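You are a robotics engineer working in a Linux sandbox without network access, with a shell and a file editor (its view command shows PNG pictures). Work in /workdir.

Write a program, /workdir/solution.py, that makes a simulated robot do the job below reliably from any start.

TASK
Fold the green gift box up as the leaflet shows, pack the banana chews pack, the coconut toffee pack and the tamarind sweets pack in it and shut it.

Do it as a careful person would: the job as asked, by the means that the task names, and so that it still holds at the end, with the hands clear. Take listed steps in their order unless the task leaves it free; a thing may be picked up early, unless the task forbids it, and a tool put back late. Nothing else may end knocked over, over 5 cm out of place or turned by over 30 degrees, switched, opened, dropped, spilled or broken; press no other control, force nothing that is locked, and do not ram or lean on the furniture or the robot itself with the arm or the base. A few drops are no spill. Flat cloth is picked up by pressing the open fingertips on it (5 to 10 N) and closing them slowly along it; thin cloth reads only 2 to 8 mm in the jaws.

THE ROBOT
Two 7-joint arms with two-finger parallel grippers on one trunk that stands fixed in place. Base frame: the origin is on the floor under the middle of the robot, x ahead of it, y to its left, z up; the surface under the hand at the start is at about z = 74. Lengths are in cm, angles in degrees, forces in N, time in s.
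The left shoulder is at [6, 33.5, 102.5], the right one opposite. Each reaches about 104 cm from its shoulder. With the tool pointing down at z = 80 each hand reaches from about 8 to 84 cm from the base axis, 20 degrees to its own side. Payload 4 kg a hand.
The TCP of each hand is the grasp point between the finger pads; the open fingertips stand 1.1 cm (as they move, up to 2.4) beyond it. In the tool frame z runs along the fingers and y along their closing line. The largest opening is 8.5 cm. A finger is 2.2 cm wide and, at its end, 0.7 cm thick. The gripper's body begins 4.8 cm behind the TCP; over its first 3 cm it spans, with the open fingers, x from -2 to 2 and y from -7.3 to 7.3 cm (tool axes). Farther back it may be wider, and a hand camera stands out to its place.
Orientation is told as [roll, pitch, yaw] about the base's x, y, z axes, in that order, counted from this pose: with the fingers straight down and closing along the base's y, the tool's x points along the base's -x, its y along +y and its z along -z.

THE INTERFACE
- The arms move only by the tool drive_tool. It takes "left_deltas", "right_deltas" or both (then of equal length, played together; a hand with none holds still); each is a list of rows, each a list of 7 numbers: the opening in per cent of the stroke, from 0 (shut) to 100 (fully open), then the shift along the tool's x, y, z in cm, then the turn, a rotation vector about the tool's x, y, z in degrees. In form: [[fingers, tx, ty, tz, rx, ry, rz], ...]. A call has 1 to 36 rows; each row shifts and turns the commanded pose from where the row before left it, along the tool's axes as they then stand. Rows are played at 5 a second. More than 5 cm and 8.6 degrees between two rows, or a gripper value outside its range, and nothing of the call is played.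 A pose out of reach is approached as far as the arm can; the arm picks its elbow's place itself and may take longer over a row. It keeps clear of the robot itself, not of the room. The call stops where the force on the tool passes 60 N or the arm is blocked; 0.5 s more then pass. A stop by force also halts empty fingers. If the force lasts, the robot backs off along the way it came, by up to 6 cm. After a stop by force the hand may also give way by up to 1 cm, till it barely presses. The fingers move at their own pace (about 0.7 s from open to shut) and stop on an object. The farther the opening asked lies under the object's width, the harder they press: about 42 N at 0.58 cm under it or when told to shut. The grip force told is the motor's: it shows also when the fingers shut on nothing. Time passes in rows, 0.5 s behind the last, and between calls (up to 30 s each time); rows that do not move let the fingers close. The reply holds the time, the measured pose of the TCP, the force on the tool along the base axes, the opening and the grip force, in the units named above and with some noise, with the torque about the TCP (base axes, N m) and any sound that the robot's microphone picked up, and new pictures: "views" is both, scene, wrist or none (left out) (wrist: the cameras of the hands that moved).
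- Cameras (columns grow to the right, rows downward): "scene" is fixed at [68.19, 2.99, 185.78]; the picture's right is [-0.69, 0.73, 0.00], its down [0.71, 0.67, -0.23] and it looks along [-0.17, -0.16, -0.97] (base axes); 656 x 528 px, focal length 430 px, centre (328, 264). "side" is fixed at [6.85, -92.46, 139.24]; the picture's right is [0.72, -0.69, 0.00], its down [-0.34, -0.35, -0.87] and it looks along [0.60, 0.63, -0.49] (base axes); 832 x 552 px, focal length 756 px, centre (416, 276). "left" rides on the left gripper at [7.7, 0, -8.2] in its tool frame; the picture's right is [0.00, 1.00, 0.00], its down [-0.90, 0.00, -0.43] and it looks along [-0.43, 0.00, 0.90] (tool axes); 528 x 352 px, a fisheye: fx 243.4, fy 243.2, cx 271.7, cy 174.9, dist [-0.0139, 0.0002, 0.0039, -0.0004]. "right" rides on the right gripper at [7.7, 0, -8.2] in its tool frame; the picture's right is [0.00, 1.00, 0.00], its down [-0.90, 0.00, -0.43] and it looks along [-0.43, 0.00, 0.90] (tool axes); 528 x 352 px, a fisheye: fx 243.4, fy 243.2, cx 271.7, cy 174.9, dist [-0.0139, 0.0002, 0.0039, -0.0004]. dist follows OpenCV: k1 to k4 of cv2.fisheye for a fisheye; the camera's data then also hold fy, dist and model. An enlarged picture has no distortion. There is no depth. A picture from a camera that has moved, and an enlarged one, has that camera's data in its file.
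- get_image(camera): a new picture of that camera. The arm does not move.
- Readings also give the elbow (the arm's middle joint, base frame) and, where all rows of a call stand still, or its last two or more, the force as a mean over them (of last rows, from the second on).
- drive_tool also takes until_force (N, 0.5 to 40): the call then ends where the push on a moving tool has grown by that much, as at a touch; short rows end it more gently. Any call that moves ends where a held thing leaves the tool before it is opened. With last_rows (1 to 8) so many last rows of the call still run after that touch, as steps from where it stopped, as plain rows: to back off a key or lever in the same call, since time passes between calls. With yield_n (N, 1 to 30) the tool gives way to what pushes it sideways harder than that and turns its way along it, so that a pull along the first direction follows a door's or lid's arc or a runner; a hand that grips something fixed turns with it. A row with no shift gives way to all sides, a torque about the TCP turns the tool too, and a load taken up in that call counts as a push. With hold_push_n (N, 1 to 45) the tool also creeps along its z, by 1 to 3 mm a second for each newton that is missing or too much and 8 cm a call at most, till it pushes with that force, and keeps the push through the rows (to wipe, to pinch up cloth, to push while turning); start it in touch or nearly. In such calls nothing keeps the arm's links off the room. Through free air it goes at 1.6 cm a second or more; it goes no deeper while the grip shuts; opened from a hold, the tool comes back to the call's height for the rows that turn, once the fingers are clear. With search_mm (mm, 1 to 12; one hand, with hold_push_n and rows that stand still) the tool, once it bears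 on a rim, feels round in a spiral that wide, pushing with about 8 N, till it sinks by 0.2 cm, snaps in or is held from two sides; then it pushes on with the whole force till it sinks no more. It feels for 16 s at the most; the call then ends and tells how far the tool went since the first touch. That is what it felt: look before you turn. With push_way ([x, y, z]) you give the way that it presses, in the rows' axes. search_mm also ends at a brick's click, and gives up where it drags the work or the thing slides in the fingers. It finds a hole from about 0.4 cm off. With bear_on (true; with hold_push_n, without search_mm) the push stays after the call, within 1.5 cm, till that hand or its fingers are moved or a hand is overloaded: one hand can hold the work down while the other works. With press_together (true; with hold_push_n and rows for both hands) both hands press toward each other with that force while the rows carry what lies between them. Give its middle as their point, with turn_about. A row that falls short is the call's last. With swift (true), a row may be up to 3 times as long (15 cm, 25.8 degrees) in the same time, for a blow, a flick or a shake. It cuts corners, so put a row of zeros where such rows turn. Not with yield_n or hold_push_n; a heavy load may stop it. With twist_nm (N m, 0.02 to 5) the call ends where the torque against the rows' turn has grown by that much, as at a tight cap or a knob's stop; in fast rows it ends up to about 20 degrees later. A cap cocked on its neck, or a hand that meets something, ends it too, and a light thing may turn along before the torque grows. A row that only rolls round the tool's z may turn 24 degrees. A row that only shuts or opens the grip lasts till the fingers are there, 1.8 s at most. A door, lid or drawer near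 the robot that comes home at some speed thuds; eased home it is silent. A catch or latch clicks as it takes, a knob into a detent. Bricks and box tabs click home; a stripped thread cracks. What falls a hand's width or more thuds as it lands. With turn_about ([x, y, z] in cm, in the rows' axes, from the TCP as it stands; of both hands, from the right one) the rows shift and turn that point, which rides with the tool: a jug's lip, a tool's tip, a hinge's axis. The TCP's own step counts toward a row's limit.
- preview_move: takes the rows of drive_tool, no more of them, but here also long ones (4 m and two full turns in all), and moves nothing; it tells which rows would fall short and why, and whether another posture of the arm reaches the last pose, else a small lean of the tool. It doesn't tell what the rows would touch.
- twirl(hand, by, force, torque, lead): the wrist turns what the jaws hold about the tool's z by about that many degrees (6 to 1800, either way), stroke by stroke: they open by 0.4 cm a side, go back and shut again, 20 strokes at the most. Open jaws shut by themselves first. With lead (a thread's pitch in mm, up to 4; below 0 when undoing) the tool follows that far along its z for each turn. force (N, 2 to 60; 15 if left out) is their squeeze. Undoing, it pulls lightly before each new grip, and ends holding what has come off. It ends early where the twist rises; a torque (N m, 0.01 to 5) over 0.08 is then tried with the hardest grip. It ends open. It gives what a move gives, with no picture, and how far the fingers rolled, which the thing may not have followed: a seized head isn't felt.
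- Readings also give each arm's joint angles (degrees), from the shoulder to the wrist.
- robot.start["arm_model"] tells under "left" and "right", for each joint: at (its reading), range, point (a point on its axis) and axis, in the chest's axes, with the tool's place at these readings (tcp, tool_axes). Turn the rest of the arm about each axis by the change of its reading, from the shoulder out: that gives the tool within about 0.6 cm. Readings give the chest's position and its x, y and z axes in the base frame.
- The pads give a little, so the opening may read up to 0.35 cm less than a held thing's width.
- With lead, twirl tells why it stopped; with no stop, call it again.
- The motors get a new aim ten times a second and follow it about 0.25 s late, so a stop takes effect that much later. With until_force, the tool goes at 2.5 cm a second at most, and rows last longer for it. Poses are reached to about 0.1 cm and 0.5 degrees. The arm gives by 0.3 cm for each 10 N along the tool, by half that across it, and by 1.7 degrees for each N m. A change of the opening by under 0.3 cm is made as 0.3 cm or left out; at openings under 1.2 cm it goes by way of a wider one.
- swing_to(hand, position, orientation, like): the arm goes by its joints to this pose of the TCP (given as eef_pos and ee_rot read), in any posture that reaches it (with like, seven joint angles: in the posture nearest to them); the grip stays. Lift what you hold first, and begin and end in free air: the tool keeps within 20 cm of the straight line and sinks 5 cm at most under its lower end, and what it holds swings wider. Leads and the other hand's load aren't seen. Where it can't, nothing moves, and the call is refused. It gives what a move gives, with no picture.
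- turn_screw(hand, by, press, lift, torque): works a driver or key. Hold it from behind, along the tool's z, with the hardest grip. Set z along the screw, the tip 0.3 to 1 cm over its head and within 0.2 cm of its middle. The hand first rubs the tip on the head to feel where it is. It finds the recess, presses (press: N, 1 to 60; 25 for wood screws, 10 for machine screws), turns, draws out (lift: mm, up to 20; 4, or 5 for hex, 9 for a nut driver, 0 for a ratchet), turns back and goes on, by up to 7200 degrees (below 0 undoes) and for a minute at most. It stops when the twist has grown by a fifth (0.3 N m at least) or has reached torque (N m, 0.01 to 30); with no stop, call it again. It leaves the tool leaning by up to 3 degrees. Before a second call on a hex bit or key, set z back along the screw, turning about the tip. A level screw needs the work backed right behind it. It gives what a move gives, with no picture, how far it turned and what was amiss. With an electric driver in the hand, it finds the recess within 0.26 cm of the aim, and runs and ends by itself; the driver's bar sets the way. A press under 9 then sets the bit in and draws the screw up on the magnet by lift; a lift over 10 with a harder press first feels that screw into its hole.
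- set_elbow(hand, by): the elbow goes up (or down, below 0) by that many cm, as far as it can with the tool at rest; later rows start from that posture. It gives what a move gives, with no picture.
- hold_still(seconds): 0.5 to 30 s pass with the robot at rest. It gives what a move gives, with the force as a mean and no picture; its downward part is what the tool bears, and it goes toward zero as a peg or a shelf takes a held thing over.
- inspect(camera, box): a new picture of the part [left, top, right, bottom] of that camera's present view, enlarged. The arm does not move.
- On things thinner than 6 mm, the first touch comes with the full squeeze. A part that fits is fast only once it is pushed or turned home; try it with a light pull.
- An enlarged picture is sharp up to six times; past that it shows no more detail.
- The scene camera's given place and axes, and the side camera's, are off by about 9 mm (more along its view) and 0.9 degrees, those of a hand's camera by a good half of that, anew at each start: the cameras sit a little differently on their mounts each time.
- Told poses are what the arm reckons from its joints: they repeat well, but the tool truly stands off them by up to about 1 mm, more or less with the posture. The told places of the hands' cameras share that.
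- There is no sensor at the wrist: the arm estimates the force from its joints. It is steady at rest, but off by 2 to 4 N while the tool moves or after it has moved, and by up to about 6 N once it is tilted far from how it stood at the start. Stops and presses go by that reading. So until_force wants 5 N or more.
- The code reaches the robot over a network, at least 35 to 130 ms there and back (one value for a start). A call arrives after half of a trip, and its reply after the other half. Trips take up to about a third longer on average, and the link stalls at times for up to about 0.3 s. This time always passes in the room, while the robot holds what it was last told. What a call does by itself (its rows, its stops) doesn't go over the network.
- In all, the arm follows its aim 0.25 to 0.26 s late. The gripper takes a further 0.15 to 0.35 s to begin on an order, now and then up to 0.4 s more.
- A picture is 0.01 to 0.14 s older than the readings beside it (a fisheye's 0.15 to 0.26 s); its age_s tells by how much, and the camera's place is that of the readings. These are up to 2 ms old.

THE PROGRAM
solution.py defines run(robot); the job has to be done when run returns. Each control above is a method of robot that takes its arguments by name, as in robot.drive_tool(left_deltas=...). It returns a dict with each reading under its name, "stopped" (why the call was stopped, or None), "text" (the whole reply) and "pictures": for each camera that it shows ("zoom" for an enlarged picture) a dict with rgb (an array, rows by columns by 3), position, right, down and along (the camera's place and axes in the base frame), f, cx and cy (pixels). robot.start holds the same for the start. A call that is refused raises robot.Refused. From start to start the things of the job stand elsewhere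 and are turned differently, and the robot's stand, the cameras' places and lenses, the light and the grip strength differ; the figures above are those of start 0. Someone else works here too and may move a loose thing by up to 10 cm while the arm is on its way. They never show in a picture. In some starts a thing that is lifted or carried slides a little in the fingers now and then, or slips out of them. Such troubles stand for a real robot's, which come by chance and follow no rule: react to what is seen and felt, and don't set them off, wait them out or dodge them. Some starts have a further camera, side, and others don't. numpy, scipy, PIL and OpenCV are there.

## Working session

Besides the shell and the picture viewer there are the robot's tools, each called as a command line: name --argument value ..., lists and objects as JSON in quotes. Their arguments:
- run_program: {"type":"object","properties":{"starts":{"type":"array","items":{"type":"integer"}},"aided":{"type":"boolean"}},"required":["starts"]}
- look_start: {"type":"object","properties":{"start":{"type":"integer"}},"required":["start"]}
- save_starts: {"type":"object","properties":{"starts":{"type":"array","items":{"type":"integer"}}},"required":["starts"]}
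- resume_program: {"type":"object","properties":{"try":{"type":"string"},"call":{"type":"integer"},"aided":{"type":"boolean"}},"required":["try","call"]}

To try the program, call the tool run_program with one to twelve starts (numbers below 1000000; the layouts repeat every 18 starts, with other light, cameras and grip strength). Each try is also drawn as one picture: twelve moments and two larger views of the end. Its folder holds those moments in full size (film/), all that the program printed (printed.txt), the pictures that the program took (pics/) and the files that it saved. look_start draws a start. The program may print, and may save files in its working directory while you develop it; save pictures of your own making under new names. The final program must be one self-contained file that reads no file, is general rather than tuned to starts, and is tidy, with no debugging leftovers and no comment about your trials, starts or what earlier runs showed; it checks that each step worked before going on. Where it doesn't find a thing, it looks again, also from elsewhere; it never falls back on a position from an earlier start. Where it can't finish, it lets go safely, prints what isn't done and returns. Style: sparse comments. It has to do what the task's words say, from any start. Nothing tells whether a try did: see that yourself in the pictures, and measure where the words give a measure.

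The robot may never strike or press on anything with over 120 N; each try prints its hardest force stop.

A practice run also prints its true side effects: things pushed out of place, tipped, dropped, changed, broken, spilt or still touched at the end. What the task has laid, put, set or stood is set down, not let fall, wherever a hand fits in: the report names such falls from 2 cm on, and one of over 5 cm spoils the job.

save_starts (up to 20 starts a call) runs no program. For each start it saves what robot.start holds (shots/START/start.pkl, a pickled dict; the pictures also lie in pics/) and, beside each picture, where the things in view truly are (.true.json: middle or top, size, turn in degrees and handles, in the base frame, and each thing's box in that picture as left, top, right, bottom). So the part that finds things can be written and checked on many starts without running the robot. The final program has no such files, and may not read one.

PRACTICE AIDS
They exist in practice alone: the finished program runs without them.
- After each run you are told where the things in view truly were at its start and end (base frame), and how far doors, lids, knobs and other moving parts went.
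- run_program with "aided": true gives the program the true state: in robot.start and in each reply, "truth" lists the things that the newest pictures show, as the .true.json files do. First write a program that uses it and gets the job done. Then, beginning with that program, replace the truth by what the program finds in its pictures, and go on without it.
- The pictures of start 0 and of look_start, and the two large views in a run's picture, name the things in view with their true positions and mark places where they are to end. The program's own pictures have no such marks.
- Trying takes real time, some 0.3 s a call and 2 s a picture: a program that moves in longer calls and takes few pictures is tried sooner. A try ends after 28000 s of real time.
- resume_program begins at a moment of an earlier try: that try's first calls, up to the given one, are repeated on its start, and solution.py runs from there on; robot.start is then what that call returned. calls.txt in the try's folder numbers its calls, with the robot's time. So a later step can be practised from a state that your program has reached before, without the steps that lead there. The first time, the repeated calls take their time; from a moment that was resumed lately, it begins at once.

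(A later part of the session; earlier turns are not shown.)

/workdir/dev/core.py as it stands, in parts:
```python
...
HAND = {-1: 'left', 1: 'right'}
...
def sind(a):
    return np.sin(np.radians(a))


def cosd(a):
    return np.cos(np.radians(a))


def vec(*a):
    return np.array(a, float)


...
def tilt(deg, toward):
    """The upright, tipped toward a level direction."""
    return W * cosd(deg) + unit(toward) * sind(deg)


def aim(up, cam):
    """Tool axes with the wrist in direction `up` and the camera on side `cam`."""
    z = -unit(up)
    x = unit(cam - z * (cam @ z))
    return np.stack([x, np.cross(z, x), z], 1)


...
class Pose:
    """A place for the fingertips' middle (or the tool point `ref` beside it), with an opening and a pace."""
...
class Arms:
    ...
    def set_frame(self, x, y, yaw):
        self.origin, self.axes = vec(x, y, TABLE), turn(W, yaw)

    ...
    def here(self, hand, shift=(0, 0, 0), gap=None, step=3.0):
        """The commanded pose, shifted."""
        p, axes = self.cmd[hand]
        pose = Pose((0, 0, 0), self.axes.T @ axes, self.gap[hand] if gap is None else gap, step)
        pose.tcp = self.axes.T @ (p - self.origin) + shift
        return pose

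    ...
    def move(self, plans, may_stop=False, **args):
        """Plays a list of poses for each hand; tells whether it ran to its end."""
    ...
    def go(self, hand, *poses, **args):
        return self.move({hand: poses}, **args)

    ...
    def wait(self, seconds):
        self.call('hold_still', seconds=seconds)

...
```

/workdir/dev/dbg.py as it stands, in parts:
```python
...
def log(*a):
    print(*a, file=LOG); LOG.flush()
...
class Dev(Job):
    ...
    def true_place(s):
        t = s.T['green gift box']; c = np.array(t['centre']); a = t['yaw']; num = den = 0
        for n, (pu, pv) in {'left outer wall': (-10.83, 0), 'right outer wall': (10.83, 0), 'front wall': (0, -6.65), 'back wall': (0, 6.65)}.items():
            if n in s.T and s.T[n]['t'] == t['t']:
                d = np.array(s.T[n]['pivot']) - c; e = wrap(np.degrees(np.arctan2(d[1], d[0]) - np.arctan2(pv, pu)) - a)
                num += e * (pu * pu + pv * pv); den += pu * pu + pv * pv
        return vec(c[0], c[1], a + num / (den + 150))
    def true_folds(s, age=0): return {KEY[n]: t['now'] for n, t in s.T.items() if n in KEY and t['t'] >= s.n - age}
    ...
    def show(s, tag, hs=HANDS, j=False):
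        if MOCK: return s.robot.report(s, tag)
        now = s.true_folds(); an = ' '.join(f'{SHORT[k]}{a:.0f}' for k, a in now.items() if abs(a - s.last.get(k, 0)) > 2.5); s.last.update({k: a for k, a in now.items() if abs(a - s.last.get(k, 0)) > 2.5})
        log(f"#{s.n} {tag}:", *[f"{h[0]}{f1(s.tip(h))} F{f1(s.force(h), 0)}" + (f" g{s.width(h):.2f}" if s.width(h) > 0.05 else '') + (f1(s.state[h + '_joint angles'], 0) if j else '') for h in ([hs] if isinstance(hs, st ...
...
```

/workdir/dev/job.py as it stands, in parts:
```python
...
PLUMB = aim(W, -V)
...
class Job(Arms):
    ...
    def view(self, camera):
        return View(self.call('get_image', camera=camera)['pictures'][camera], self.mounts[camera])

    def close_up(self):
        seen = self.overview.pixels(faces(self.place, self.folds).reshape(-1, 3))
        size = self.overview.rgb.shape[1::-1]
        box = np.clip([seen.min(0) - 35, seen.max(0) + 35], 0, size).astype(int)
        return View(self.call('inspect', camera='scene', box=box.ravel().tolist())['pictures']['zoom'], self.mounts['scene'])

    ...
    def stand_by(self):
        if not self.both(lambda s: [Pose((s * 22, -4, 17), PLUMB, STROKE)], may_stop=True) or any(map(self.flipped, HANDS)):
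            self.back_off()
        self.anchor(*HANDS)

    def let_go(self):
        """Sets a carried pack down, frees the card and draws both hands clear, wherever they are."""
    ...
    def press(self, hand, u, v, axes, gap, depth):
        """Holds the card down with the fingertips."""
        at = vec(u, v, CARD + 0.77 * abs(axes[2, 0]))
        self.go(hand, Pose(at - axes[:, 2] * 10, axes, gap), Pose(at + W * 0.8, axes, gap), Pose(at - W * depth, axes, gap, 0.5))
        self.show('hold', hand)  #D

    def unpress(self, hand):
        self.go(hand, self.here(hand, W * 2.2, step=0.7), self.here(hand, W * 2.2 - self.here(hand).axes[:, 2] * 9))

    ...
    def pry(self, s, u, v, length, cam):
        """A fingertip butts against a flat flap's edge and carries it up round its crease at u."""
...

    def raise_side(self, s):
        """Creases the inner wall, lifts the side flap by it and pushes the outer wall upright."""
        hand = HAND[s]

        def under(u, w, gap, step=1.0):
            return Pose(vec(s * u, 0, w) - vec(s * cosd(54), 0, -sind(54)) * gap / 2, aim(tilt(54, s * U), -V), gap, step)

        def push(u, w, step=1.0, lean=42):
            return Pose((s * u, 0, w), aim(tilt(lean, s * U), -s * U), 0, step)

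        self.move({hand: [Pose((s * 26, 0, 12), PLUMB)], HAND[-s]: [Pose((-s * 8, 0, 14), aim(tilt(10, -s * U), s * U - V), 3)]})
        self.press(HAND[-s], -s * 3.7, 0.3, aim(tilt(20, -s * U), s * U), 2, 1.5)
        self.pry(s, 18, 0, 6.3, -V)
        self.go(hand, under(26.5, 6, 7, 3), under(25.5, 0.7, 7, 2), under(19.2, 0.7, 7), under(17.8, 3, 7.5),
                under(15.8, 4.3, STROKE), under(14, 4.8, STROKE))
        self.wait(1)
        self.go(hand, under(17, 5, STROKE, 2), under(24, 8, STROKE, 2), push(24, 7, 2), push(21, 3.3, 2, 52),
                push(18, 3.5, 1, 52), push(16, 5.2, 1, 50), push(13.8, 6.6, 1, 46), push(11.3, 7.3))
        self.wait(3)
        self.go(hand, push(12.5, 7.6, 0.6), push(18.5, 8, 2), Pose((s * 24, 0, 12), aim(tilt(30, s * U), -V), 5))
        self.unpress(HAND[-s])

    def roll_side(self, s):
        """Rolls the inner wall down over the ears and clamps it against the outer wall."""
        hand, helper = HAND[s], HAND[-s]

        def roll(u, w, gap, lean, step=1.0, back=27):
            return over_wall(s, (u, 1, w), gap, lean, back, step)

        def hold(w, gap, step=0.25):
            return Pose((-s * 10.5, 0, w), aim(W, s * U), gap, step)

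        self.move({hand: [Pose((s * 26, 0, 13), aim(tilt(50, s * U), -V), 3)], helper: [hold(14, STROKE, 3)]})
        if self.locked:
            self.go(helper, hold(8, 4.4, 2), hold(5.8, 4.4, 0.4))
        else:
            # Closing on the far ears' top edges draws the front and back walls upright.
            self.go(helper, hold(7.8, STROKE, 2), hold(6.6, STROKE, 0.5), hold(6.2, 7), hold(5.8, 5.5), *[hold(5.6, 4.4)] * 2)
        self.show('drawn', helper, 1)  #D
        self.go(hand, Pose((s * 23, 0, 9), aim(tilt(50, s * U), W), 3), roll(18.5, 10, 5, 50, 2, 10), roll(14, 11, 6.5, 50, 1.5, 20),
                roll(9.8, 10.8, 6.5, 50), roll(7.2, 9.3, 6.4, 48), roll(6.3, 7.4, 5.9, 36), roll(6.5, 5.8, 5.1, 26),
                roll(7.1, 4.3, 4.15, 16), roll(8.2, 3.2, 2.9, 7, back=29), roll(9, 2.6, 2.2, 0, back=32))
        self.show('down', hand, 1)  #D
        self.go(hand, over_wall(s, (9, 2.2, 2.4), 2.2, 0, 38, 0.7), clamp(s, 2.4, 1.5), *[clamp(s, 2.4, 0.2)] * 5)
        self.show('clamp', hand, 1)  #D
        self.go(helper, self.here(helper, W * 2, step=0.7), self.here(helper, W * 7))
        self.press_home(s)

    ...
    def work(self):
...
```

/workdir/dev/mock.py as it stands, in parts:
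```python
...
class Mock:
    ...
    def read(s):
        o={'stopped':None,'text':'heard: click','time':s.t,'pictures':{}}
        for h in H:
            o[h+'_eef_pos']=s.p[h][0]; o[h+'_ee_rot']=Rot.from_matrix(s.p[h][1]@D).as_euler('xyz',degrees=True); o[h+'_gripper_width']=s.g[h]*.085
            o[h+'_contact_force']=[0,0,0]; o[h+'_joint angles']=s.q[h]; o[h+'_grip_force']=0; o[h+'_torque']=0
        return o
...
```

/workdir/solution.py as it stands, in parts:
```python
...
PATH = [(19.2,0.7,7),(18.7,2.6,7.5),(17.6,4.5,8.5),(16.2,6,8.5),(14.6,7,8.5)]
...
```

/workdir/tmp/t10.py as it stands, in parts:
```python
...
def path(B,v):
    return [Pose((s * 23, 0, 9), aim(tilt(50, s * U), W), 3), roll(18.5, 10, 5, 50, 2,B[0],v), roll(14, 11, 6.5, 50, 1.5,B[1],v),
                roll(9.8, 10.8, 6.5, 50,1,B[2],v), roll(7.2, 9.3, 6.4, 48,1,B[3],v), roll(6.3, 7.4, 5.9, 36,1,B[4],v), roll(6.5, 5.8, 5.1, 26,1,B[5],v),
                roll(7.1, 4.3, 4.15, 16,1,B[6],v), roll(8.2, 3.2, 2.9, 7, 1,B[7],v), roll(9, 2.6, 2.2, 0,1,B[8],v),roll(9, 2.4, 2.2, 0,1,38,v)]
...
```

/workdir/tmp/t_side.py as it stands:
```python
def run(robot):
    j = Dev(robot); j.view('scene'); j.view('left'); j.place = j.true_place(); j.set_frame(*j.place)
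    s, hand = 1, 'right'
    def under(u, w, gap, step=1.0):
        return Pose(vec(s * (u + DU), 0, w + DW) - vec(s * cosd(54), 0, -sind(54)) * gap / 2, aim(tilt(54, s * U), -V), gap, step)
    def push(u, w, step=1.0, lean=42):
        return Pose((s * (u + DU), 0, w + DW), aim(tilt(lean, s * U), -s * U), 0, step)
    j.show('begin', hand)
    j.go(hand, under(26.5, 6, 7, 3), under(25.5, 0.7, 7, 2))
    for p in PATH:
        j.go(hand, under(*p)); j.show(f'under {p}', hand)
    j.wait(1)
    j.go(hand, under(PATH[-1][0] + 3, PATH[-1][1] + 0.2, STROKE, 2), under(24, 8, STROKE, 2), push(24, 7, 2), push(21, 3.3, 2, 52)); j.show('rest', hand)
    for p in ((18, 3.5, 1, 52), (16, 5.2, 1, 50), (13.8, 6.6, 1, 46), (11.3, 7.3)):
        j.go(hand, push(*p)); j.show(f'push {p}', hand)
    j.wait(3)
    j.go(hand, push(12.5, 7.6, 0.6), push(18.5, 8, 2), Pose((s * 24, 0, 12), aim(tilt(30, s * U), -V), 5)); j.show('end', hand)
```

resume_program --try "052_start103" --call 196 --aided true

```text
start 103: the program ran to its end; ended at 571 s after 16 calls; force stops 0; side effects: gift box is still touched; picture: runs/058_start103/film.png
truly, at the start (base frame, cm): green gift box middle [59.4, 6.3, 74.1], turned -167.0 degrees; banana chews pack middle [48.5, 34.7, 75.1], turned 81.0 degrees; green gift box inside top [59.5, 5.9, 74.3], turned -167.0 degrees; coconut toffee pack middle [63.2, 29.0, 75.1], turned -90.0 degrees; tamarind sweets pack middle [42.9, -30.5, 75.1], turned -167.0 degrees; green gift box right back ear middle [48.5, -6.3, 74.1], turned to 0.0 degrees (shut 90.0, open 0.0); green gift box front wall middle [57.2, 15.9, 74.1], turned to 0.0 degrees (shut 90.0, open 0.0); green gift box right lid wing middle [52.1, -15.7, 74.1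], turned to 0.0 degrees (shut 90.0, open 0.0); green gift box right wall top middle [42.2, 2.3, 74.1], turned to 0.0 degrees (shut 90.0, open 0.0); green gift box right outer wall middle [45.7, 3.1, 74.1], turned to 0.0 degrees (shut 90.0, open 0.0); green gift box right inner wall middle [38.7, 1.5, 74.1], turned to 0.0 degrees (shut 90.0, open 0.0); green gift box right front ear middle [44.0, 12.8, 74.1], turned to -0.0 degrees (shut 90.0, open 0.0); green gift box left front ear middle [70.3, 18.9, 74.1], turned to -0.0 degrees (shut 90.0, open 0.0); green gift box back wall middle [61.7, -3.3, 74.1], turned to -0.0 degrees (shut 90.0, open 0.0); green gift box lid middle [63.9, -12.8, 74.1], turned to 0.0 degrees (shut 90.0, open 0.0); green gift box tuck flap middle [66.0, -22.0, 74.1], turned to -0.0 degrees (shut 90.0, open 0.0)
truly, at the end (base frame, cm): green gift box middle [51.9, 11.1, 74.1], turned -92.0 degrees; banana chews pack middle [39.4, 42.0, 75.1], turned 0.0 degrees; green gift box inside top [52.3, 11.1, 74.3], turned -92.0 degrees; coconut toffee pack middle [67.6, 38.0, 75.1], turned 0.0 degrees; tamarind sweets pack middle [42.9, -30.5, 75.1], turned -167.0 degrees; green gift box left inner wall middle [52.2, 21.2, 77.4], turned to 87.9 degrees (shut 90.0, open 0.0); green gift box left outer wall middle [52.2, 21.9, 77.4], turned to 89.6 degrees (shut 90.0, open 0.0); green gift box left back ear middle [56.0, 21.5, 77.3], turned to 89.6 degrees (shut 90.0, open 0.0); green gift box left wall top middle [52.2, 21.6, 80.6], turned to 91.5 degrees (shut 90.0, open 0.0); green gift box back wall middle [58.7, 10.9, 77.4], turned to 88.7 degrees (shut 90.0, open 0.0); green gift box front wall middle [45.3, 11.3, 77.4], turned to 89.5 degrees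 (shut 90.0, open 0.0); green gift box right inner wall middle [51.5, -5.1, 82.6], turned to 31.9 degrees (shut 90.0, open 0.0); green gift box right wall top middle [51.5, -4.4, 79.2], turned to 1.4 degrees (shut 90.0, open 0.0); green gift box lid middle [61.0, 10.8, 86.8], turned to -18.7 degrees (shut 90.0, open 0.0); green gift box left lid wing middle [61.2, 23.0, 86.9], turned to 4.1 degrees (shut 90.0, open 0.0); green gift box right back ear middle [55.4, 0.4, 77.3], turned to 87.2 degrees (shut 90.0, open 0.0)
truly, parts that move: green gift box right back ear turns from 90 (shut) to 0 (open) degrees: 0 at the start, 0 to 89.6 on the way, 87.2 at the end; green gift box front wall turns from 90 (shut) to 0 (open) degrees: 0 at the start, 0 to 91 on the way, 89.5 at the end; green gift box right lid wing turns from 90 (shut) to 0 (open) degrees: 0 at the start, 0 to 0.4 on the way, 0.4 at the end; green gift box right wall top turns from 90 (shut) to 0 (open) degrees: 0 at the start, 0 to 9.3 on the way, 1.4 at the end; green gift box right outer wall turns from 90 (shut) to 0 (open) degrees: 0 at the start, -0.1 to 90 on the way, 89.6 at the end; green gift box right inner wall turns from 90 (shut) to 0 (open) degrees: 0 at the start, 0 to 64 on the way, 31.9 at the end; green gift box right front ear turns from 90 (shut) to 0 (open) degrees: -0 at the start, -0 to 89.6 on the way, 89.6 at the end; green gift box left front ear turns from 90 (shut) to 0 (open) degrees: -0 at the start, -0 to -0 on the way, -0 at the end
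```

```bash
cd /workdir; cat runs/058*/log.txt
```

```text
#2 begin: r[23.4 0.1 9.2] F[-1 -1 -0] box[0.0 0.0 0.0] LI88 LO90 LBE90 LT92 BW89 FW91 RI31 LID-19
#4 under (19.2, 0.7, 7): r[17.1 0.0 3.5] F[2 2 1] g7.07 box[0.0 0.0 0.0] RI35 RFE83 RBE87
#5 under (18.7, 2.6, 7.5): r[16.6 0.0 5.6] F[1 2 -0] g7.60 box[0.0 0.0 0.0] RT3 RO11
#6 under (17.6, 4.5, 8.5): r[15.2 -0.0 7.9] F[4 2 2] g8.51 box[0.0 0.0 0.0] RI47 RT7 RO23
#7 under (16.2, 6, 8.5): r[13.8 -0.0 9.5] F[3 -0 2] g8.51 box[0.0 0.0 0.0] RI50 RO36
#8 under (14.6, 7, 8.5): r[12.2 -0.0 10.5] F[3 0 3] g8.61 box[0.0 0.0 0.0] RI53 RO51 RFE87
#10 rest: r[21.0 0.0 3.3] F[1 1 3] box[0.0 0.0 0.0] RI32 RT1 RO24
#11 push (18, 3.5, 1, 52): r[18.0 0.0 3.4] F[0 2 0] box[0.0 0.0 0.0] RO31
#12 push (16, 5.2, 1, 50): r[16.1 0.1 5.2] F[2 -0 1] box[0.0 0.0 0.0] RO52
#13 push (13.8, 6.6, 1, 46): r[13.8 -0.0 6.6] F[1 1 0] box[0.0 0.0 0.0] RO72
#14 push (11.3, 7.3): r[11.3 0.0 7.3] F[2 -0 1] box[0.0 0.0 0.0] RO90 RFE90 RBE90
#16 end: r[24.0 -0.0 12.0] F[-2 0 2] g4.96 box[0.0 0.0 -0.1] LW4
```

```bash
cd /workdir; python3 - <<'EOF'
s=open('tmp/t_side.py').read()
s=s.replace("""    for p in PATH:
        j.go(hand, under(*p)); j.show(f'under {p}', hand)
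""","""    j.go(hand, *[under(*p) for p in PATH]); j.show('under', hand)
""").replace("""    for p in ((18, 3.5, 1, 52), (16, 5.2, 1, 50), (13.8, 6.6, 1, 46), (11.3, 7.3)):
        j.go(hand, push(*p)); j.show(f'push {p}', hand)
""","""    j.go(hand, *[push(*p) for p in ((18, 3.5, 1, 52), (16, 5.2, 1, 50), (13.8, 6.6, 1, 46), (11.3, 7.3))]); j.show('push', hand)
""")
open('tmp/t_side.py','w').write(s)
EOF
dev/mk "DU, DW = 0.6, 0.2
PATH = [(19.2,0.7,7),(18.7,2.6,7),(17.6,4.5,7),(16.1,6,7),(13.8,7.3,7)]
$(cat tmp/t_side.py)"
```

```text
(no output)
```

resume_program --try "052_start103" --call 196 --aided true

```text
start 103: the program ran to its end; ended at 567 s after 9 calls; force stops 0; side effects: gift box is still touched; picture: runs/059_start103/film.png
truly, at the start (base frame, cm): green gift box middle [59.4, 6.3, 74.1], turned -167.0 degrees; banana chews pack middle [48.5, 34.7, 75.1], turned 81.0 degrees; green gift box inside top [59.5, 5.9, 74.3], turned -167.0 degrees; coconut toffee pack middle [63.2, 29.0, 75.1], turned -90.0 degrees; tamarind sweets pack middle [42.9, -30.5, 75.1], turned -167.0 degrees; green gift box right back ear middle [48.5, -6.3, 74.1], turned to 0.0 degrees (shut 90.0, open 0.0); green gift box front wall middle [57.2, 15.9, 74.1], turned to 0.0 degrees (shut 90.0, open 0.0); green gift box right lid wing middle [52.1, -15.7, 74.1], turned to 0.0 degrees (shut 90.0, open 0.0); green gift box right wall top middle [42.2, 2.3, 74.1], turned to 0.0 degrees (shut 90.0, open 0.0); green gift box right outer wall middle [45.7, 3.1, 74.1], turned to 0.0 degrees (shut 90.0, open 0.0); green gift box right inner wall middle [38.7, 1.5, 74.1], turned to 0.0 degrees (shut 90.0, open 0.0); green gift box right front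 ear middle [44.0, 12.8, 74.1], turned to -0.0 degrees (shut 90.0, open 0.0); green gift box left front ear middle [70.3, 18.9, 74.1], turned to -0.0 degrees (shut 90.0, open 0.0); green gift box back wall middle [61.7, -3.3, 74.1], turned to -0.0 degrees (shut 90.0, open 0.0); green gift box lid middle [63.9, -12.8, 74.1], turned to 0.0 degrees (shut 90.0, open 0.0); green gift box tuck flap middle [66.0, -22.0, 74.1], turned to -0.0 degrees (shut 90.0, open 0.0)
truly, at the end (base frame, cm): green gift box middle [51.9, 11.1, 74.1], turned -92.0 degrees; banana chews pack middle [39.4, 42.0, 75.1], turned 0.0 degrees; green gift box inside top [52.3, 11.1, 74.3], turned -92.0 degrees; coconut toffee pack middle [67.6, 38.0, 75.1], turned 0.0 degrees; tamarind sweets pack middle [42.9, -30.5, 75.1], turned -167.0 degrees; green gift box left inner wall middle [52.2, 21.2, 77.4], turned to 87.9 degrees (shut 90.0, open 0.0); green gift box left outer wall middle [52.2, 21.9, 77.4], turned to 89.6 degrees (shut 90.0, open 0.0); green gift box left back ear middle [55.9, 21.5, 77.3], turned to 89.6 degrees (shut 90.0, open 0.0); green gift box left wall top middle [52.2, 21.6, 80.6], turned to 91.5 degrees (shut 90.0, open 0.0); green gift box back wall middle [58.7, 10.9, 77.4], turned to 88.7 degrees (shut 90.0, open 0.0); green gift box front wall middle [45.2, 11.3, 77.4], turned to 89.4 degrees (shut 90.0, open 0.0); green gift box right inner wall middle [51.5, -5.5, 82.3], turned to 32.1 degrees (shut 90.0, open 0.0); green gift box right wall top middle [51.5, -4.6, 78.9], turned to 1.4 degrees (shut 90.0, open 0.0); green gift box lid middle [60.9, 10.8, 86.8], turned to -18.7 degrees (shut 90.0, open 0.0); green gift box left lid wing middle [61.2, 23.0, 86.9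], turned to 4.1 degrees (shut 90.0, open 0.0); green gift box right back ear middle [55.4, 0.4, 77.3], turned to 87.2 degrees (shut 90.0, open 0.0)
truly, parts that move: green gift box right back ear turns from 90 (shut) to 0 (open) degrees: 0 at the start, 0 to 89.1 on the way, 87.2 at the end; green gift box front wall turns from 90 (shut) to 0 (open) degrees: 0 at the start, 0 to 91 on the way, 89.4 at the end; green gift box right lid wing turns from 90 (shut) to 0 (open) degrees: 0 at the start, 0 to 0.4 on the way, 0.4 at the end; green gift box right wall top turns from 90 (shut) to 0 (open) degrees: 0 at the start, 0 to 9.7 on the way, 1.4 at the end; green gift box right outer wall turns from 90 (shut) to 0 (open) degrees: 0 at the start, -0.1 to 84.2 on the way, 84.1 at the end; green gift box right inner wall turns from 90 (shut) to 0 (open) degrees: 0 at the start, 0 to 64 on the way, 32.1 at the end; green gift box right front ear turns from 90 (shut) to 0 (open) degrees: -0 at the start, -0 to 89.2 on the way, 89.2 at the end; green gift box left front ear turns from 90 (shut) to 0 (open) degrees: -0 at the start, -0 to -0 on the way, -0 at the end
```

```bash
cd /workdir; cat runs/059*/log.txt; dev/mk "DU, DW = -0.6, -0.2
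PATH = [(19.2,0.7,7),(18.7,2.6,7),(17.6,4.5,7),(16.1,6,7),(13.8,7.3,7)]
$(cat tmp/t_side.py)"
```

```text
#2 begin: r[23.4 0.1 9.2] F[-1 -1 -0] box[0.0 0.0 0.0] LI88 LO90 LBE90 LT92 BW89 FW91 RI31 LID-19
#4 under: r[12.4 -0.0 10.4] F[3 1 3] g7.07 box[0.0 0.0 0.0] RI57 RT10 RO50 RFE87 RBE87
#6 rest: r[21.6 0.0 3.5] F[1 2 1] box[0.0 0.0 0.0] RI32 RT1 RO23
#7 push: r[11.9 0.1 7.5] F[2 1 2] box[0.0 0.0 0.0] RO84
#9 end: r[24.0 0.0 12.0] F[-1 -1 1] g5.04 box[0.0 0.0 -0.1] LW4
```

resume_program --try "052_start103" --call 196 --aided true

```text
start 103: the program ran to its end; ended at 567 s after 9 calls; force stops 0; side effects: gift box is still touched; picture: runs/060_start103/film.png
truly, at the start (base frame, cm): green gift box middle [59.4, 6.3, 74.1], turned -167.0 degrees; banana chews pack middle [48.5, 34.7, 75.1], turned 81.0 degrees; green gift box inside top [59.5, 5.9, 74.3], turned -167.0 degrees; coconut toffee pack middle [63.2, 29.0, 75.1], turned -90.0 degrees; tamarind sweets pack middle [42.9, -30.5, 75.1], turned -167.0 degrees; green gift box right back ear middle [48.5, -6.3, 74.1], turned to 0.0 degrees (shut 90.0, open 0.0); green gift box front wall middle [57.2, 15.9, 74.1], turned to 0.0 degrees (shut 90.0, open 0.0); green gift box right lid wing middle [52.1, -15.7, 74.1], turned to 0.0 degrees (shut 90.0, open 0.0); green gift box right wall top middle [42.2, 2.3, 74.1], turned to 0.0 degrees (shut 90.0, open 0.0); green gift box right outer wall middle [45.7, 3.1, 74.1], turned to 0.0 degrees (shut 90.0, open 0.0); green gift box right inner wall middle [38.7, 1.5, 74.1], turned to 0.0 degrees (shut 90.0, open 0.0); green gift box right front ear middle [44.0, 12.8, 74.1], turned to -0.0 degrees (shut 90.0, open 0.0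); green gift box left front ear middle [70.3, 18.9, 74.1], turned to -0.0 degrees (shut 90.0, open 0.0); green gift box back wall middle [61.7, -3.3, 74.1], turned to -0.0 degrees (shut 90.0, open 0.0); green gift box lid middle [63.9, -12.8, 74.1], turned to 0.0 degrees (shut 90.0, open 0.0); green gift box tuck flap middle [66.0, -22.0, 74.1], turned to -0.0 degrees (shut 90.0, open 0.0)
truly, at the end (base frame, cm): green gift box middle [51.9, 11.1, 74.1], turned -92.0 degrees; banana chews pack middle [39.4, 42.0, 75.1], turned 0.0 degrees; green gift box inside top [52.3, 11.1, 74.3], turned -92.0 degrees; coconut toffee pack middle [67.6, 38.0, 75.1], turned 0.0 degrees; tamarind sweets pack middle [42.9, -30.5, 75.1], turned -167.0 degrees; green gift box left inner wall middle [52.2, 21.2, 77.4], turned to 87.9 degrees (shut 90.0, open 0.0); green gift box left outer wall middle [52.2, 22.0, 77.4], turned to 89.6 degrees (shut 90.0, open 0.0); green gift box left back ear middle [55.9, 21.5, 77.3], turned to 89.6 degrees (shut 90.0, open 0.0); green gift box left wall top middle [52.2, 21.6, 80.6], turned to 91.5 degrees (shut 90.0, open 0.0); green gift box back wall middle [58.6, 10.9, 77.4], turned to 88.7 degrees (shut 90.0, open 0.0); green gift box front wall middle [45.2, 11.3, 77.4], turned to 89.4 degrees (shut 90.0, open 0.0); green gift box right inner wall middle [51.5, -4.9, 82.7], turned to 32.1 degrees (shut 90.0, open 0.0); green gift box right wall top middle [51.5, -4.3, 79.3], turned to 1.4 degrees (shut 90.0, open 0.0); green gift box lid middle [60.9, 10.9, 86.8], turned to -18.7 degrees (shut 90.0, open 0.0); green gift box left lid wing middle [61.2, 23.0, 86.9], turned to 4.1 degrees (shut 90.0, open 0.0); green gift box right back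 ear middle [55.4, 0.4, 77.3], turned to 87.2 degrees (shut 90.0, open 0.0)
truly, parts that move: green gift box right back ear turns from 90 (shut) to 0 (open) degrees: 0 at the start, 0 to 90.2 on the way, 87.2 at the end; green gift box front wall turns from 90 (shut) to 0 (open) degrees: 0 at the start, 0 to 91 on the way, 89.4 at the end; green gift box right lid wing turns from 90 (shut) to 0 (open) degrees: 0 at the start, 0 to 0.4 on the way, 0.4 at the end; green gift box right wall top turns from 90 (shut) to 0 (open) degrees: 0 at the start, 0 to 9.3 on the way, 1.4 at the end; green gift box right outer wall turns from 90 (shut) to 0 (open) degrees: 0 at the start, -0.1 to 90.4 on the way, 90.4 at the end; green gift box right inner wall turns from 90 (shut) to 0 (open) degrees: 0 at the start, 0 to 64 on the way, 32.1 at the end; green gift box right front ear turns from 90 (shut) to 0 (open) degrees: -0 at the start, -0 to 90.2 on the way, 90.2 at the end; green gift box left front ear turns from 90 (shut) to 0 (open) degrees: -0 at the start, -0 to -0 on the way, -0 at the end
```

```bash
cd /workdir; cat runs/060*/log.txt
```

```text
#2 begin: r[23.4 0.1 9.2] F[-1 -1 -0] box[0.0 0.0 0.0] LI88 LO90 LBE90 LT92 BW89 FW91 RI31 LID-19
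#4 under: r[11.3 0.0 10.0] F[3 1 4] g7.12 box[0.0 0.0 0.0] RI35 RT4 RO69 RFE88 RBE88
#6 rest: r[20.4 -0.0 3.1] F[2 2 2] box[0.0 0.0 0.0] RI32 RO33
#7 push: r[11.0 0.1 7.2] F[7 1 4] box[0.0 0.0 0.0] RI38 RT9 RO90
#9 end: r[24.0 -0.1 12.1] F[0 -1 0] g5.04 box[0.0 0.0 -0.1] RI32 RT1 LW4
```

```bash
cd /workdir; cp dev/job.py dev/old/job_v1.py; python3 - <<'EOF'
import sys; sys.path.insert(0,'dev')
import os; os.chdir('dev')
from ed import Ed
print(open('ed.py').read())
s=open('job.py').read()
old=s[s.index("    def raise_side(self, s):"):s.index("    def roll_side(self, s):")]
new='''    def raise_side(self, s):
        """Creases the inner wall, lifts the side flap by it and pushes the outer wall upright."""
        hand, creased = HAND[s], self.folds.get(('inner', s), 0) > 20

        def under(u, w, step=1.0):
            return Pose(vec(s * u, 0, w) - vec(s * cosd(54), 0, -sind(54)) * 3.5, aim(tilt(54, s * U), -V), 7, step)

        def push(u, w, step=1.0, lean=42):
            return Pose((s * u, 0, w), aim(tilt(lean, s * U), -s * U), 0, step)

        self.move({hand: [Pose((s * 26, 0, 12), PLUMB)], HAND[-s]: [Pose((-s * 8, 0, 14), aim(tilt(10, -s * U), s * U - V), 3)]})
        self.press(HAND[-s], -s * 3.7, 0.3, aim(tilt(20, -s * U), s * U), 2, 1.5)
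        if not creased:
            self.pry(s, 18, 0, 6.3, -V)
        # On an arc round the outer wall's crease the fingertip need not slide on the card.
        radius = 7 if creased else 8
        self.go(hand, under(26.5, 6, 3), under(25.5, 0.7, 2), *[under(10.83 + radius * cosd(a), radius * sind(a)) for a in range(5, 66, 15)])
        self.show('under', hand)  #D
        self.wait(1)
        self.go(hand, under(17, 7.3, 2), under(24, 8, 2), push(24, 7, 2), push(21, 3.3, 2, 52),
                push(18, 3.5, 1, 52), push(16, 5.2, 1, 50), push(13.8, 6.6, 1, 46), push(11.3, 7.3))
        self.wait(3)
        self.go(hand, push(12.5, 7.6, 0.6), push(18.5, 8, 2), Pose((s * 24, 0, 12), aim(tilt(30, s * U), -V), 5))
        self.unpress(HAND[-s])

'''
open('job.py','w').write(s.replace(old,new))
EOF
cat > tmp/t2.py <<'EOF'
def run(robot):
    j = Dev(robot); j.overview = j.view('scene'); j.view('left'); j.view('right'); j.place = j.true_place(); j.set_frame(*j.place)
    j.folds = j.true_folds(5); j.show('begin')
    j.raise_side(1); j.stand_by(); j.view('right'); j.show('end')
EOF
dev/mk "$(cat tmp/t2.py)"
```

```text
class Ed:
    def __init__(s,p): s.p='/workdir/dev/'+p; s.s=open(s.p).read()
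    def swap(s,old,new):
        assert s.s.count(old)==1,(s.s.count(old),old); s.s=s.s.replace(old,new)
    def block(s,a,b,new):
        i=s.s.index(a); j=s.s.index(b,i) if b else len(s.s); s.s=s.s[:i]+new+s.s[j:]
    def __enter__(s): return s
    def __exit__(s,e,*a):
        if not e: open(s.p,'w').write(s.s)
```

resume_program --try "052_start103" --call 206 --aided true

```text
start 103: the program ran to its end; ended at 605 s after 14 calls; force stops 0; side effects: none; picture: runs/061_start103/film.png
truly, at the start (base frame, cm): green gift box middle [59.4, 6.3, 74.1], turned -167.0 degrees; banana chews pack middle [48.5, 34.7, 75.1], turned 81.0 degrees; green gift box inside top [59.5, 5.9, 74.3], turned -167.0 degrees; coconut toffee pack middle [63.2, 29.0, 75.1], turned -90.0 degrees; tamarind sweets pack middle [42.9, -30.5, 75.1], turned -167.0 degrees; green gift box right back ear middle [48.5, -6.3, 74.1], turned to 0.0 degrees (shut 90.0, open 0.0); green gift box front wall middle [57.2, 15.9, 74.1], turned to 0.0 degrees (shut 90.0, open 0.0); green gift box right lid wing middle [52.1, -15.7, 74.1], turned to 0.0 degrees (shut 90.0, open 0.0); green gift box right wall top middle [42.2, 2.3, 74.1], turned to 0.0 degrees (shut 90.0, open 0.0); green gift box right outer wall middle [45.7, 3.1, 74.1], turned to 0.0 degrees (shut 90.0, open 0.0); green gift box right inner wall middle [38.7, 1.5, 74.1], turned to 0.0 degrees (shut 90.0, open 0.0); green gift box right front ear middle [44.0, 12.8, 74.1], turned to -0.0 degrees (shut 90.0, open 0.0); green gift box left front ear middle [70.3, 18.9, 74.1], turned to -0.0 degrees (shut 90.0, open 0.0); green gift box back wall middle [61.7, -3.3, 74.1], turned to -0.0 degrees (shut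 90.0, open 0.0); green gift box lid middle [63.9, -12.8, 74.1], turned to 0.0 degrees (shut 90.0, open 0.0); green gift box tuck flap middle [66.0, -22.0, 74.1], turned to -0.0 degrees (shut 90.0, open 0.0)
truly, at the end (base frame, cm): green gift box middle [52.0, 11.1, 74.1], turned -92.0 degrees; banana chews pack middle [39.4, 42.0, 75.1], turned 0.0 degrees; green gift box inside top [52.4, 11.1, 74.3], turned -92.0 degrees; coconut toffee pack middle [67.6, 38.0, 75.1], turned 0.0 degrees; tamarind sweets pack middle [42.9, -30.5, 75.1], turned -167.0 degrees; green gift box right inner wall middle [51.6, -3.3, 82.2], turned to 46.8 degrees (shut 90.0, open 0.0); green gift box right wall top middle [51.5, -4.5, 79.0], turned to 23.9 degrees (shut 90.0, open 0.0); green gift box left wall top middle [52.3, 21.6, 80.6], turned to 91.4 degrees (shut 90.0, open 0.0); green gift box left lid wing middle [61.2, 22.9, 86.9], turned to 4.1 degrees (shut 90.0, open 0.0); green gift box right lid wing middle [60.7, -1.3, 86.9], turned to 0.4 degrees (shut 90.0, open 0.0); green gift box right outer wall middle [51.6, -2.1, 76.4], turned to 44.2 degrees (shut 90.0, open 0.0); green gift box right front ear middle [48.0, 0.6, 77.3], turned to 88.3 degrees (shut 90.0, open 0.0); green gift box left outer wall middle [52.3, 21.9, 77.4], turned to 89.6 degrees (shut 90.0, open 0.0); green gift box left inner wall middle [52.3, 21.2, 77.4], turned to 88.0 degrees (shut 90.0, open 0.0); green gift box right back ear middle [55.4, 0.3, 77.3], turned to 87.2 degrees (shut 90.0, open 0.0); green gift box left back ear middle [56.0, 21.5, 77.3], turned to 89.6 degrees (shut 90.0, open 0.0)
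truly, parts that move: green gift box right back ear turns from 90 (shut) to 0 (open) degrees: 0 at the start, 0 to 89.1 on the way, 87.2 at the end; green gift box front wall turns from 90 (shut) to 0 (open) degrees: 0 at the start, 0 to 91 on the way, 89.5 at the end; green gift box right lid wing turns from 90 (shut) to 0 (open) degrees: 0 at the start, 0 to 0.4 on the way, 0.4 at the end; green gift box right wall top turns from 90 (shut) to 0 (open) degrees: 0 at the start, 0 to 49.5 on the way, 23.9 at the end; green gift box right outer wall turns from 90 (shut) to 0 (open) degrees: 0 at the start, -0.1 to 83.4 on the way, 44.2 at the end; green gift box right inner wall turns from 90 (shut) to 0 (open) degrees: 0 at the start, 0 to 86.1 on the way, 46.8 at the end; green gift box right front ear turns from 90 (shut) to 0 (open) degrees: -0 at the start, -0 to 89.2 on the way, 88.3 at the end; green gift box left front ear turns from 90 (shut) to 0 (open) degrees: -0 at the start, -0 to -0 on the way, -0 at the end
```

```bash
cd /workdir; cat runs/061*/log.txt
```

```text
#3 begin: l[-21.9 -4.0 17.0] F[3 1 -0] g8.51 r[21.9 -3.9 16.9] F[-1 -2 2] g8.51 box[0.0 0.0 0.0] RI46 LT91 LW4 RT24 RFE86 LO90 LI88 RO7 RBE87 LBE90
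#5 hold: l[-3.8 0.4 0.6] F[-1 -5 30] g2.11 box[0.0 0.0 -0.0] LID-19 BW89 FW89
#6 under: r[11.8 -0.1 9.3] F[4 1 4] g7.07 box[-0.0 0.1 -0.1] RT26 RO62
   #11>> stopped in row 6 (left hand): the held thing left the tool; the commanded pose is now the measured one
#14 end: l[-22.0 -4.0 17.1] F[3 -0 -1] g8.48 r[22.0 -4.0 17.0] F[-2 -3 3] g8.51 box[-0.0 0.1 0.0] RT24 RFE88 RO44
```

```bash
cd /workdir; cat > tmp/t3.py <<'EOF'
RESUME = ('053_start103', 342)
class Ajar(Dev):
    spoil = True
    def go(s, hand, *poses, **k):
        if s.spoil and s.n > 341 and len(poses) == 5 and abs(poses[0].step - 0.4) < 1e-9:
            s.spoil = False; poses = poses[:2]
        return Dev.go(s, hand, *poses, **k)
    def wait(s, t): Dev.wait(s, 1 if t == 15 and s.n < 347 else t)
    def raise_side(s, k):
        OLD(s, k)
def run(robot):
    job = Ajar(robot)
    try: job.work()
    except Exception:
        log(traceback.format_exc()[-700:]); job.show('FAILED', j=True); job.close_up(); job.let_go()
OLD = Job.raise_side
EOF
cp dev/job.py tmp/job_new.py; cp dev/old/job_v1.py dev/job.py; dev/mk "$(cat tmp/t3.py)"; cp tmp/job_new.py dev/job.py
```

```text
(no output)
```

resume_program --try "053_start103" --call 342 --aided true

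```text
start 103: the program ran to its end; ended at 925 s after 16 calls; force stops 0; side effects: none; picture: runs/062_start103/film.png
truly, at the start (base frame, cm): green gift box middle [59.4, 6.3, 74.1], turned -167.0 degrees; banana chews pack middle [48.5, 34.7, 75.1], turned 81.0 degrees; green gift box inside top [59.5, 5.9, 74.3], turned -167.0 degrees; coconut toffee pack middle [63.2, 29.0, 75.1], turned -90.0 degrees; tamarind sweets pack middle [42.9, -30.5, 75.1], turned -167.0 degrees; green gift box right back ear middle [48.5, -6.3, 74.1], turned to 0.0 degrees (shut 90.0, open 0.0); green gift box front wall middle [57.2, 15.9, 74.1], turned to 0.0 degrees (shut 90.0, open 0.0); green gift box right lid wing middle [52.1, -15.7, 74.1], turned to 0.0 degrees (shut 90.0, open 0.0); green gift box right wall top middle [42.2, 2.3, 74.1], turned to 0.0 degrees (shut 90.0, open 0.0); green gift box right outer wall middle [45.7, 3.1, 74.1], turned to 0.0 degrees (shut 90.0, open 0.0); green gift box right inner wall middle [38.7, 1.5, 74.1], turned to 0.0 degrees (shut 90.0, open 0.0); green gift box right front ear middle [44.0, 12.8, 74.1], turned to -0.0 degrees (shut 90.0, open 0.0); green gift box left front ear middle [70.3, 18.9, 74.1], turned to -0.0 degrees (shut 90.0, open 0.0); green gift box back wall middle [61.7, -3.3, 74.1], turned to -0.0 degrees (shut 90.0, open 0.0); green gift box lid middle [63.9, -12.8, 74.1], turned to 0.0 degrees (shut 90.0, open 0.0); green gift box tuck flap middle [66.0, -22.0, 74.1], turned to -0.0 degrees (shut 90.0, open 0.0)
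truly, at the end (base frame, cm): green gift box middle [54.0, 11.7, 74.1], turned -90.0 degrees; banana chews pack middle [54.9, 18.2, 75.4], turned 0.0 degrees; tamarind sweets pack middle [54.5, 11.6, 75.4], turned 180.0 degrees; green gift box left wall top middle [54.1, 22.2, 80.6], turned to 92.0 degrees (shut 90.0, open 0.0); green gift box right wall top middle [54.0, 1.2, 80.7], turned to 83.6 degrees (shut 90.0, open 0.0); green gift box left outer wall middle [54.1, 22.5, 77.4], turned to 89.6 degrees (shut 90.0, open 0.0); green gift box right outer wall middle [54.0, 0.8, 77.4], turned to 89.6 degrees (shut 90.0, open 0.0); green gift box left lid wing middle [54.0, 21.3, 78.0], turned to 92.3 degrees (shut 90.0, open 0.0); green gift box left inner wall middle [54.1, 21.8, 77.4], turned to 87.4 degrees (shut 90.0, open 0.0); green gift box right inner wall middle [54.0, 1.5, 77.5], turned to 95.8 degrees (shut 90.0, open 0.0); green gift box right lid wing middle [53.9, 2.2, 78.0], turned to 94.2 degrees (shut 90.0, open 0.0); green gift box lid middle [54.0, 11.7, 80.4], turned to 90.9 degrees (shut 90.0, open 0.0); green gift box front wall middle [47.3, 11.7, 77.4], turned to 89.2 degrees (shut 90.0, open 0.0); green gift box tuck flap middle [47.6, 11.7, 77.3], turned to 88.8 degrees (shut 90.0, open 0.0); green gift box back wall middle [60.6, 11.7, 77.4], turned to 91.2 degrees (shut 90.0, open 0.0)
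truly, parts that move: green gift box right back ear turns from 90 (shut) to 0 (open) degrees: 0 at the start, 0 to 90 on the way, 89.6 at the end; green gift box front wall turns from 90 (shut) to 0 (open) degrees: 0 at the start, 0 to 90.4 on the way, 89.2 at the end; green gift box right lid wing turns from 90 (shut) to 0 (open) degrees: 0 at the start, -0.5 to 159.8 on the way, 94.2 at the end; green gift box right wall top turns from 90 (shut) to 0 (open) degrees: 0 at the start, 0 to 86.9 on the way, 83.6 at the end; green gift box right outer wall turns from 90 (shut) to 0 (open) degrees: 0 at the start, 0 to 90.5 on the way, 89.6 at the end; green gift box right inner wall turns from 90 (shut) to 0 (open) degrees: 0 at the start, 0 to 134.9 on the way, 95.8 at the end; green gift box right front ear turns from 90 (shut) to 0 (open) degrees: -0 at the start, -0 to 90 on the way, 89.6 at the end; green gift box left front ear turns from 90 (shut) to 0 (open) degrees: -0 at the start, -0 to -0 on the way, -0 at the end
```

```bash
cd /workdir; cat runs/062*/log.txt | cut -c1-200
```

```text
resumed 342 841.8 843.1
#343 low: l[-0.1 -3.1 8.4] F[2 1 2] g4.88[7 30 -18 120 18 7 54] box[-0.1 0.1 -0.1] RW94 LID71 TK119 LW92
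#344 shut: l[-0.1 -4.6 8.8] F[0 2 2] g6.91 box[-0.2 -0.1 -0.0] LID75 TK101
#350 LOOK t891 [54.0 11.6 -90.2] q1.00 box[-0.1 -0.0 -0.0] LID74/72 TK92/102
NOT DONE shut the lid
#351 low: l[0.0 -6.0 14.5] F[1 -0 -1] g4.96[16 31 -16 93 10 58 54] box[-0.1 -0.0 0.0] 
#352 shut: l[0.0 -4.8 6.6] F[1 -0 4] g6.88 box[-0.1 -0.0 0.2] FW89 LID91 TK89
#358 LOOK t924 [54.1 11.6 -90.1] q1.00 box[-0.1 -0.1 -0.0] LID105/91 TK90
```

```bash
cd /workdir; grep -lE "slipped" runs/0[45]*/log.txt; for f in $(grep -lE "slipped" runs/0[45]*/log.txt); do echo == $f; grep -nE -B4 -A8 "slipped" $f | cut -c1-200; done | head -120; ls -d runs/04[5-9]* runs/05[01]* | wc -l; for d in runs/04[5-9]* runs/05[01]*; do echo -n "$(basename $d):$(grep -c 'gripped' $d/log.txt) "; done
```

```text
runs/049_start14/log.txt
runs/051_start22/log.txt
== runs/049_start14/log.txt
110-   in box [ -6.1   0.3 270.4]
111-#298 coconut 0.80 [35.2 33.0 179.0] err[0.0 0.0 -1.0]
112-#301 gripped: l[0.1 0.0 0.8] F[2 -0 1] g4.80 box[0.1 -0.2 0.1] 
113-   #302>> stopped in row 3 (left hand): the held thing left the tool; the commanded pose is now the measured one
114:TROUBLE the coconut pack slipped out
115-#303 trouble: l[0.0 0.1 8.7] F[0 -1 1] g4.32[-39 26 -50 129 33 38 146] r[-10.8 45.6 17.0] F[-1 0 1] g8.52[20 26 -11 98 5 56 137] box[0.1 -0.2 0.1] 
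116-#313 LOOK t771 [53.5 8.1 -101.4] q0.87 box[0.0 -0.2 0.2] LID-27
117-#319 LOOK t776 [53.5 8.1 -101.3] q0.86 box[0.0 -0.2 0.1] LID-27
118-#319 coconut 0.00  
119-#321 coconut 0.82 [35.2 33.3 179.0] err[0.1 0.0 -1.0]
120-#324 gripped: l[-0.0 -0.0 0.8] F[0 -2 1] g4.85 box[0.0 -0.2 0.1] 
121-#329 LOOK t789 [53.5 8.1 -101.5] q0.83 box[0.0 -0.2 0.2] LID-27
122-#331 coconut 0.71 [53.1 4.6 169.0] err[0.1 0.0 0.0]
== runs/051_start22/log.txt
94-   in box [ -6.1   0.6 270.6]
95-#278 coconut 0.76 [60.0 43.9 -1.0] err[0.3 -0.2 -1.0]
96-#281 gripped: l[-0.1 0.0 0.8] F[-1 -1 -1] g4.81 box[0.0 -0.1 -0.2] 
97-   #282>> stopped in row 3 (left hand): the held thing left the tool; the commanded pose is now the measured one
98:TROUBLE the coconut pack slipped out
99-#283 trouble: l[-0.0 -0.0 8.7] F[-0 -1 1] g4.32[-35 52 -46 79 39 66 165] r[-10.3 -54.5 17.0] F[-0 -1 2] g8.48[6 35 -34 89 21 63 130] box[0.0 -0.1 -0.2] 
100-#293 LOOK t776 [54.1 11.3 -93.6] q1.00 box[0.0 -0.1 -0.2] LID-27
101-#299 LOOK t781 [54.1 11.3 -93.6] q1.00 box[0.1 -0.1 -0.2] LID-27
102-#299 coconut 0.00  
103-#301 coconut 0.78 [59.8 45.1 -2.0] err[0.2 -0.1 0.0]
104-#304 gripped: l[-0.1 0.1 0.8] F[-2 -0 -0] g4.81 box[0.1 -0.1 -0.2] 
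105-#309 LOOK t794 [54.1 11.3 -93.6] q1.00 box[0.0 -0.1 -0.2] LID-27
106-#312 coconut 0.69 [54.2 7.9 -4.0] err[0.1 -0.0 0.0]
--
111-#324 tamarind 0.87 [44.5 -27.9 177.0] err[0.0 0.0 0.0]
112-#327 gripped: r[0.0 -0.0 1.2] F[2 -0 0] g4.59 box[0.0 -0.1 -0.2] 
113-#332 LOOK t826 [54.1 11.3 -93.6] q0.95 box[0.0 -0.1 -0.2] LID-27
114-   #333>> stopped in row 7 (right hand): the held thing left the tool; the commanded pose is now the measured one
115:TROUBLE the tamarind pack slipped out
116-#334 trouble: l[-22.0 -4.1 16.9] F[1 -1 -0] g8.53[-33 36 -51 95 31 64 156] r[0.1 -12.0 9.3] F[-1 -2 2] g4.16[36 50 -30 72 25 65 108] box[0.0 -0.1 -0.2] 
117-#344 LOOK t843 [54.1 11.2 -93.5] q0.85 box[-0.1 -0.1 -0.3] LID-27
118-#350 LOOK t848 [54.1 11.3 -93.5] q0.87 box[-0.0 -0.1 -0.3] LID-27
119-#350 tamarind 0.00  
120-#352 tamarind 0.00  
121-#354 tamarind 0.85 [41.6 3.1 176.0] err[0.0 0.1 0.0]
122-#356 tamarind 0.85 [41.5 3.1 177.0] err[-0.1 0.1 1.0]
123-#359 gripped: r[-0.0 0.1 1.2] F[1 -0 2] g4.59 box[-0.0 -0.1 -0.2] 
50
046_start1:4 046_start9:5 047_start10:2 047_start11:3 047_start12:3 047_start13:3 047_start14:3 047_start2:3 047_start3:3 047_start4:3 047_start5:2 047_start6:3 047_start7:3 047_start8:3 048_start12:2 048_start13:5 048_start2:3 048_start4:4 048_start6:1 048_start9:5 049_start0:5 049_start1:4 049_start10:5 049_start11:2 049_start12:5 049_start14:8 049_start2:3 049_start3:2 049_start5:6 049_start6:5 049_start7:1 049_start8:3 050_start0:2 050_start11:5 050_start12:5 050_start15:2 050_start17:6 050_start2:3 050_start3:5 050_start6:5 050_start7:4 050_start8:2 051_start18:5 051_start20:6 051_start22:6 051_start26:5 051_start27:5 051_start31:5 051_start33:6 051_start34:5 
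```

```bash
cd /workdir; cat > tmp/t4.py <<'EOF'
class Drop(Dev):
    spoil = True
    def go(s, hand, *poses, **k):
        if s.spoil and s.n == AT:
            s.spoil = False
            now = s.here(hand); v = now.tcp[1]; gap = s.gap[hand]
            Dev.go(s, hand, s.here(hand, V * (VD - v)), *[s.here(hand, V * (VD - v), gap + 1.5)] * 4)
            Dev.go(s, hand, *poses, **k); Dev.go(s, hand, *[s.here(hand)] * 3)
            s.view('scene'); log({n: (t['centre'], t['yaw'], t.get('tilt')) for n, t in s.T.items() if 'pack' in n})
            return True
        return Dev.go(s, hand, *poses, **k)
    def stow(s, name):
        Dev.stow(s, name)
        if not s.spoil and STOP: raise SystemError
def run(robot):
    job = Drop(robot)
    try: job.work()
    except Exception:
        log(traceback.format_exc()[-300:]); job.show('FAILED', j=True); job.close_up(); job.let_go()
EOF
dev/mk "RESUME = ('053_start103', 275); AT = 275; VD = -4.5; STOP = True
$(cat tmp/t4.py)"
```

```text
(no output)
```

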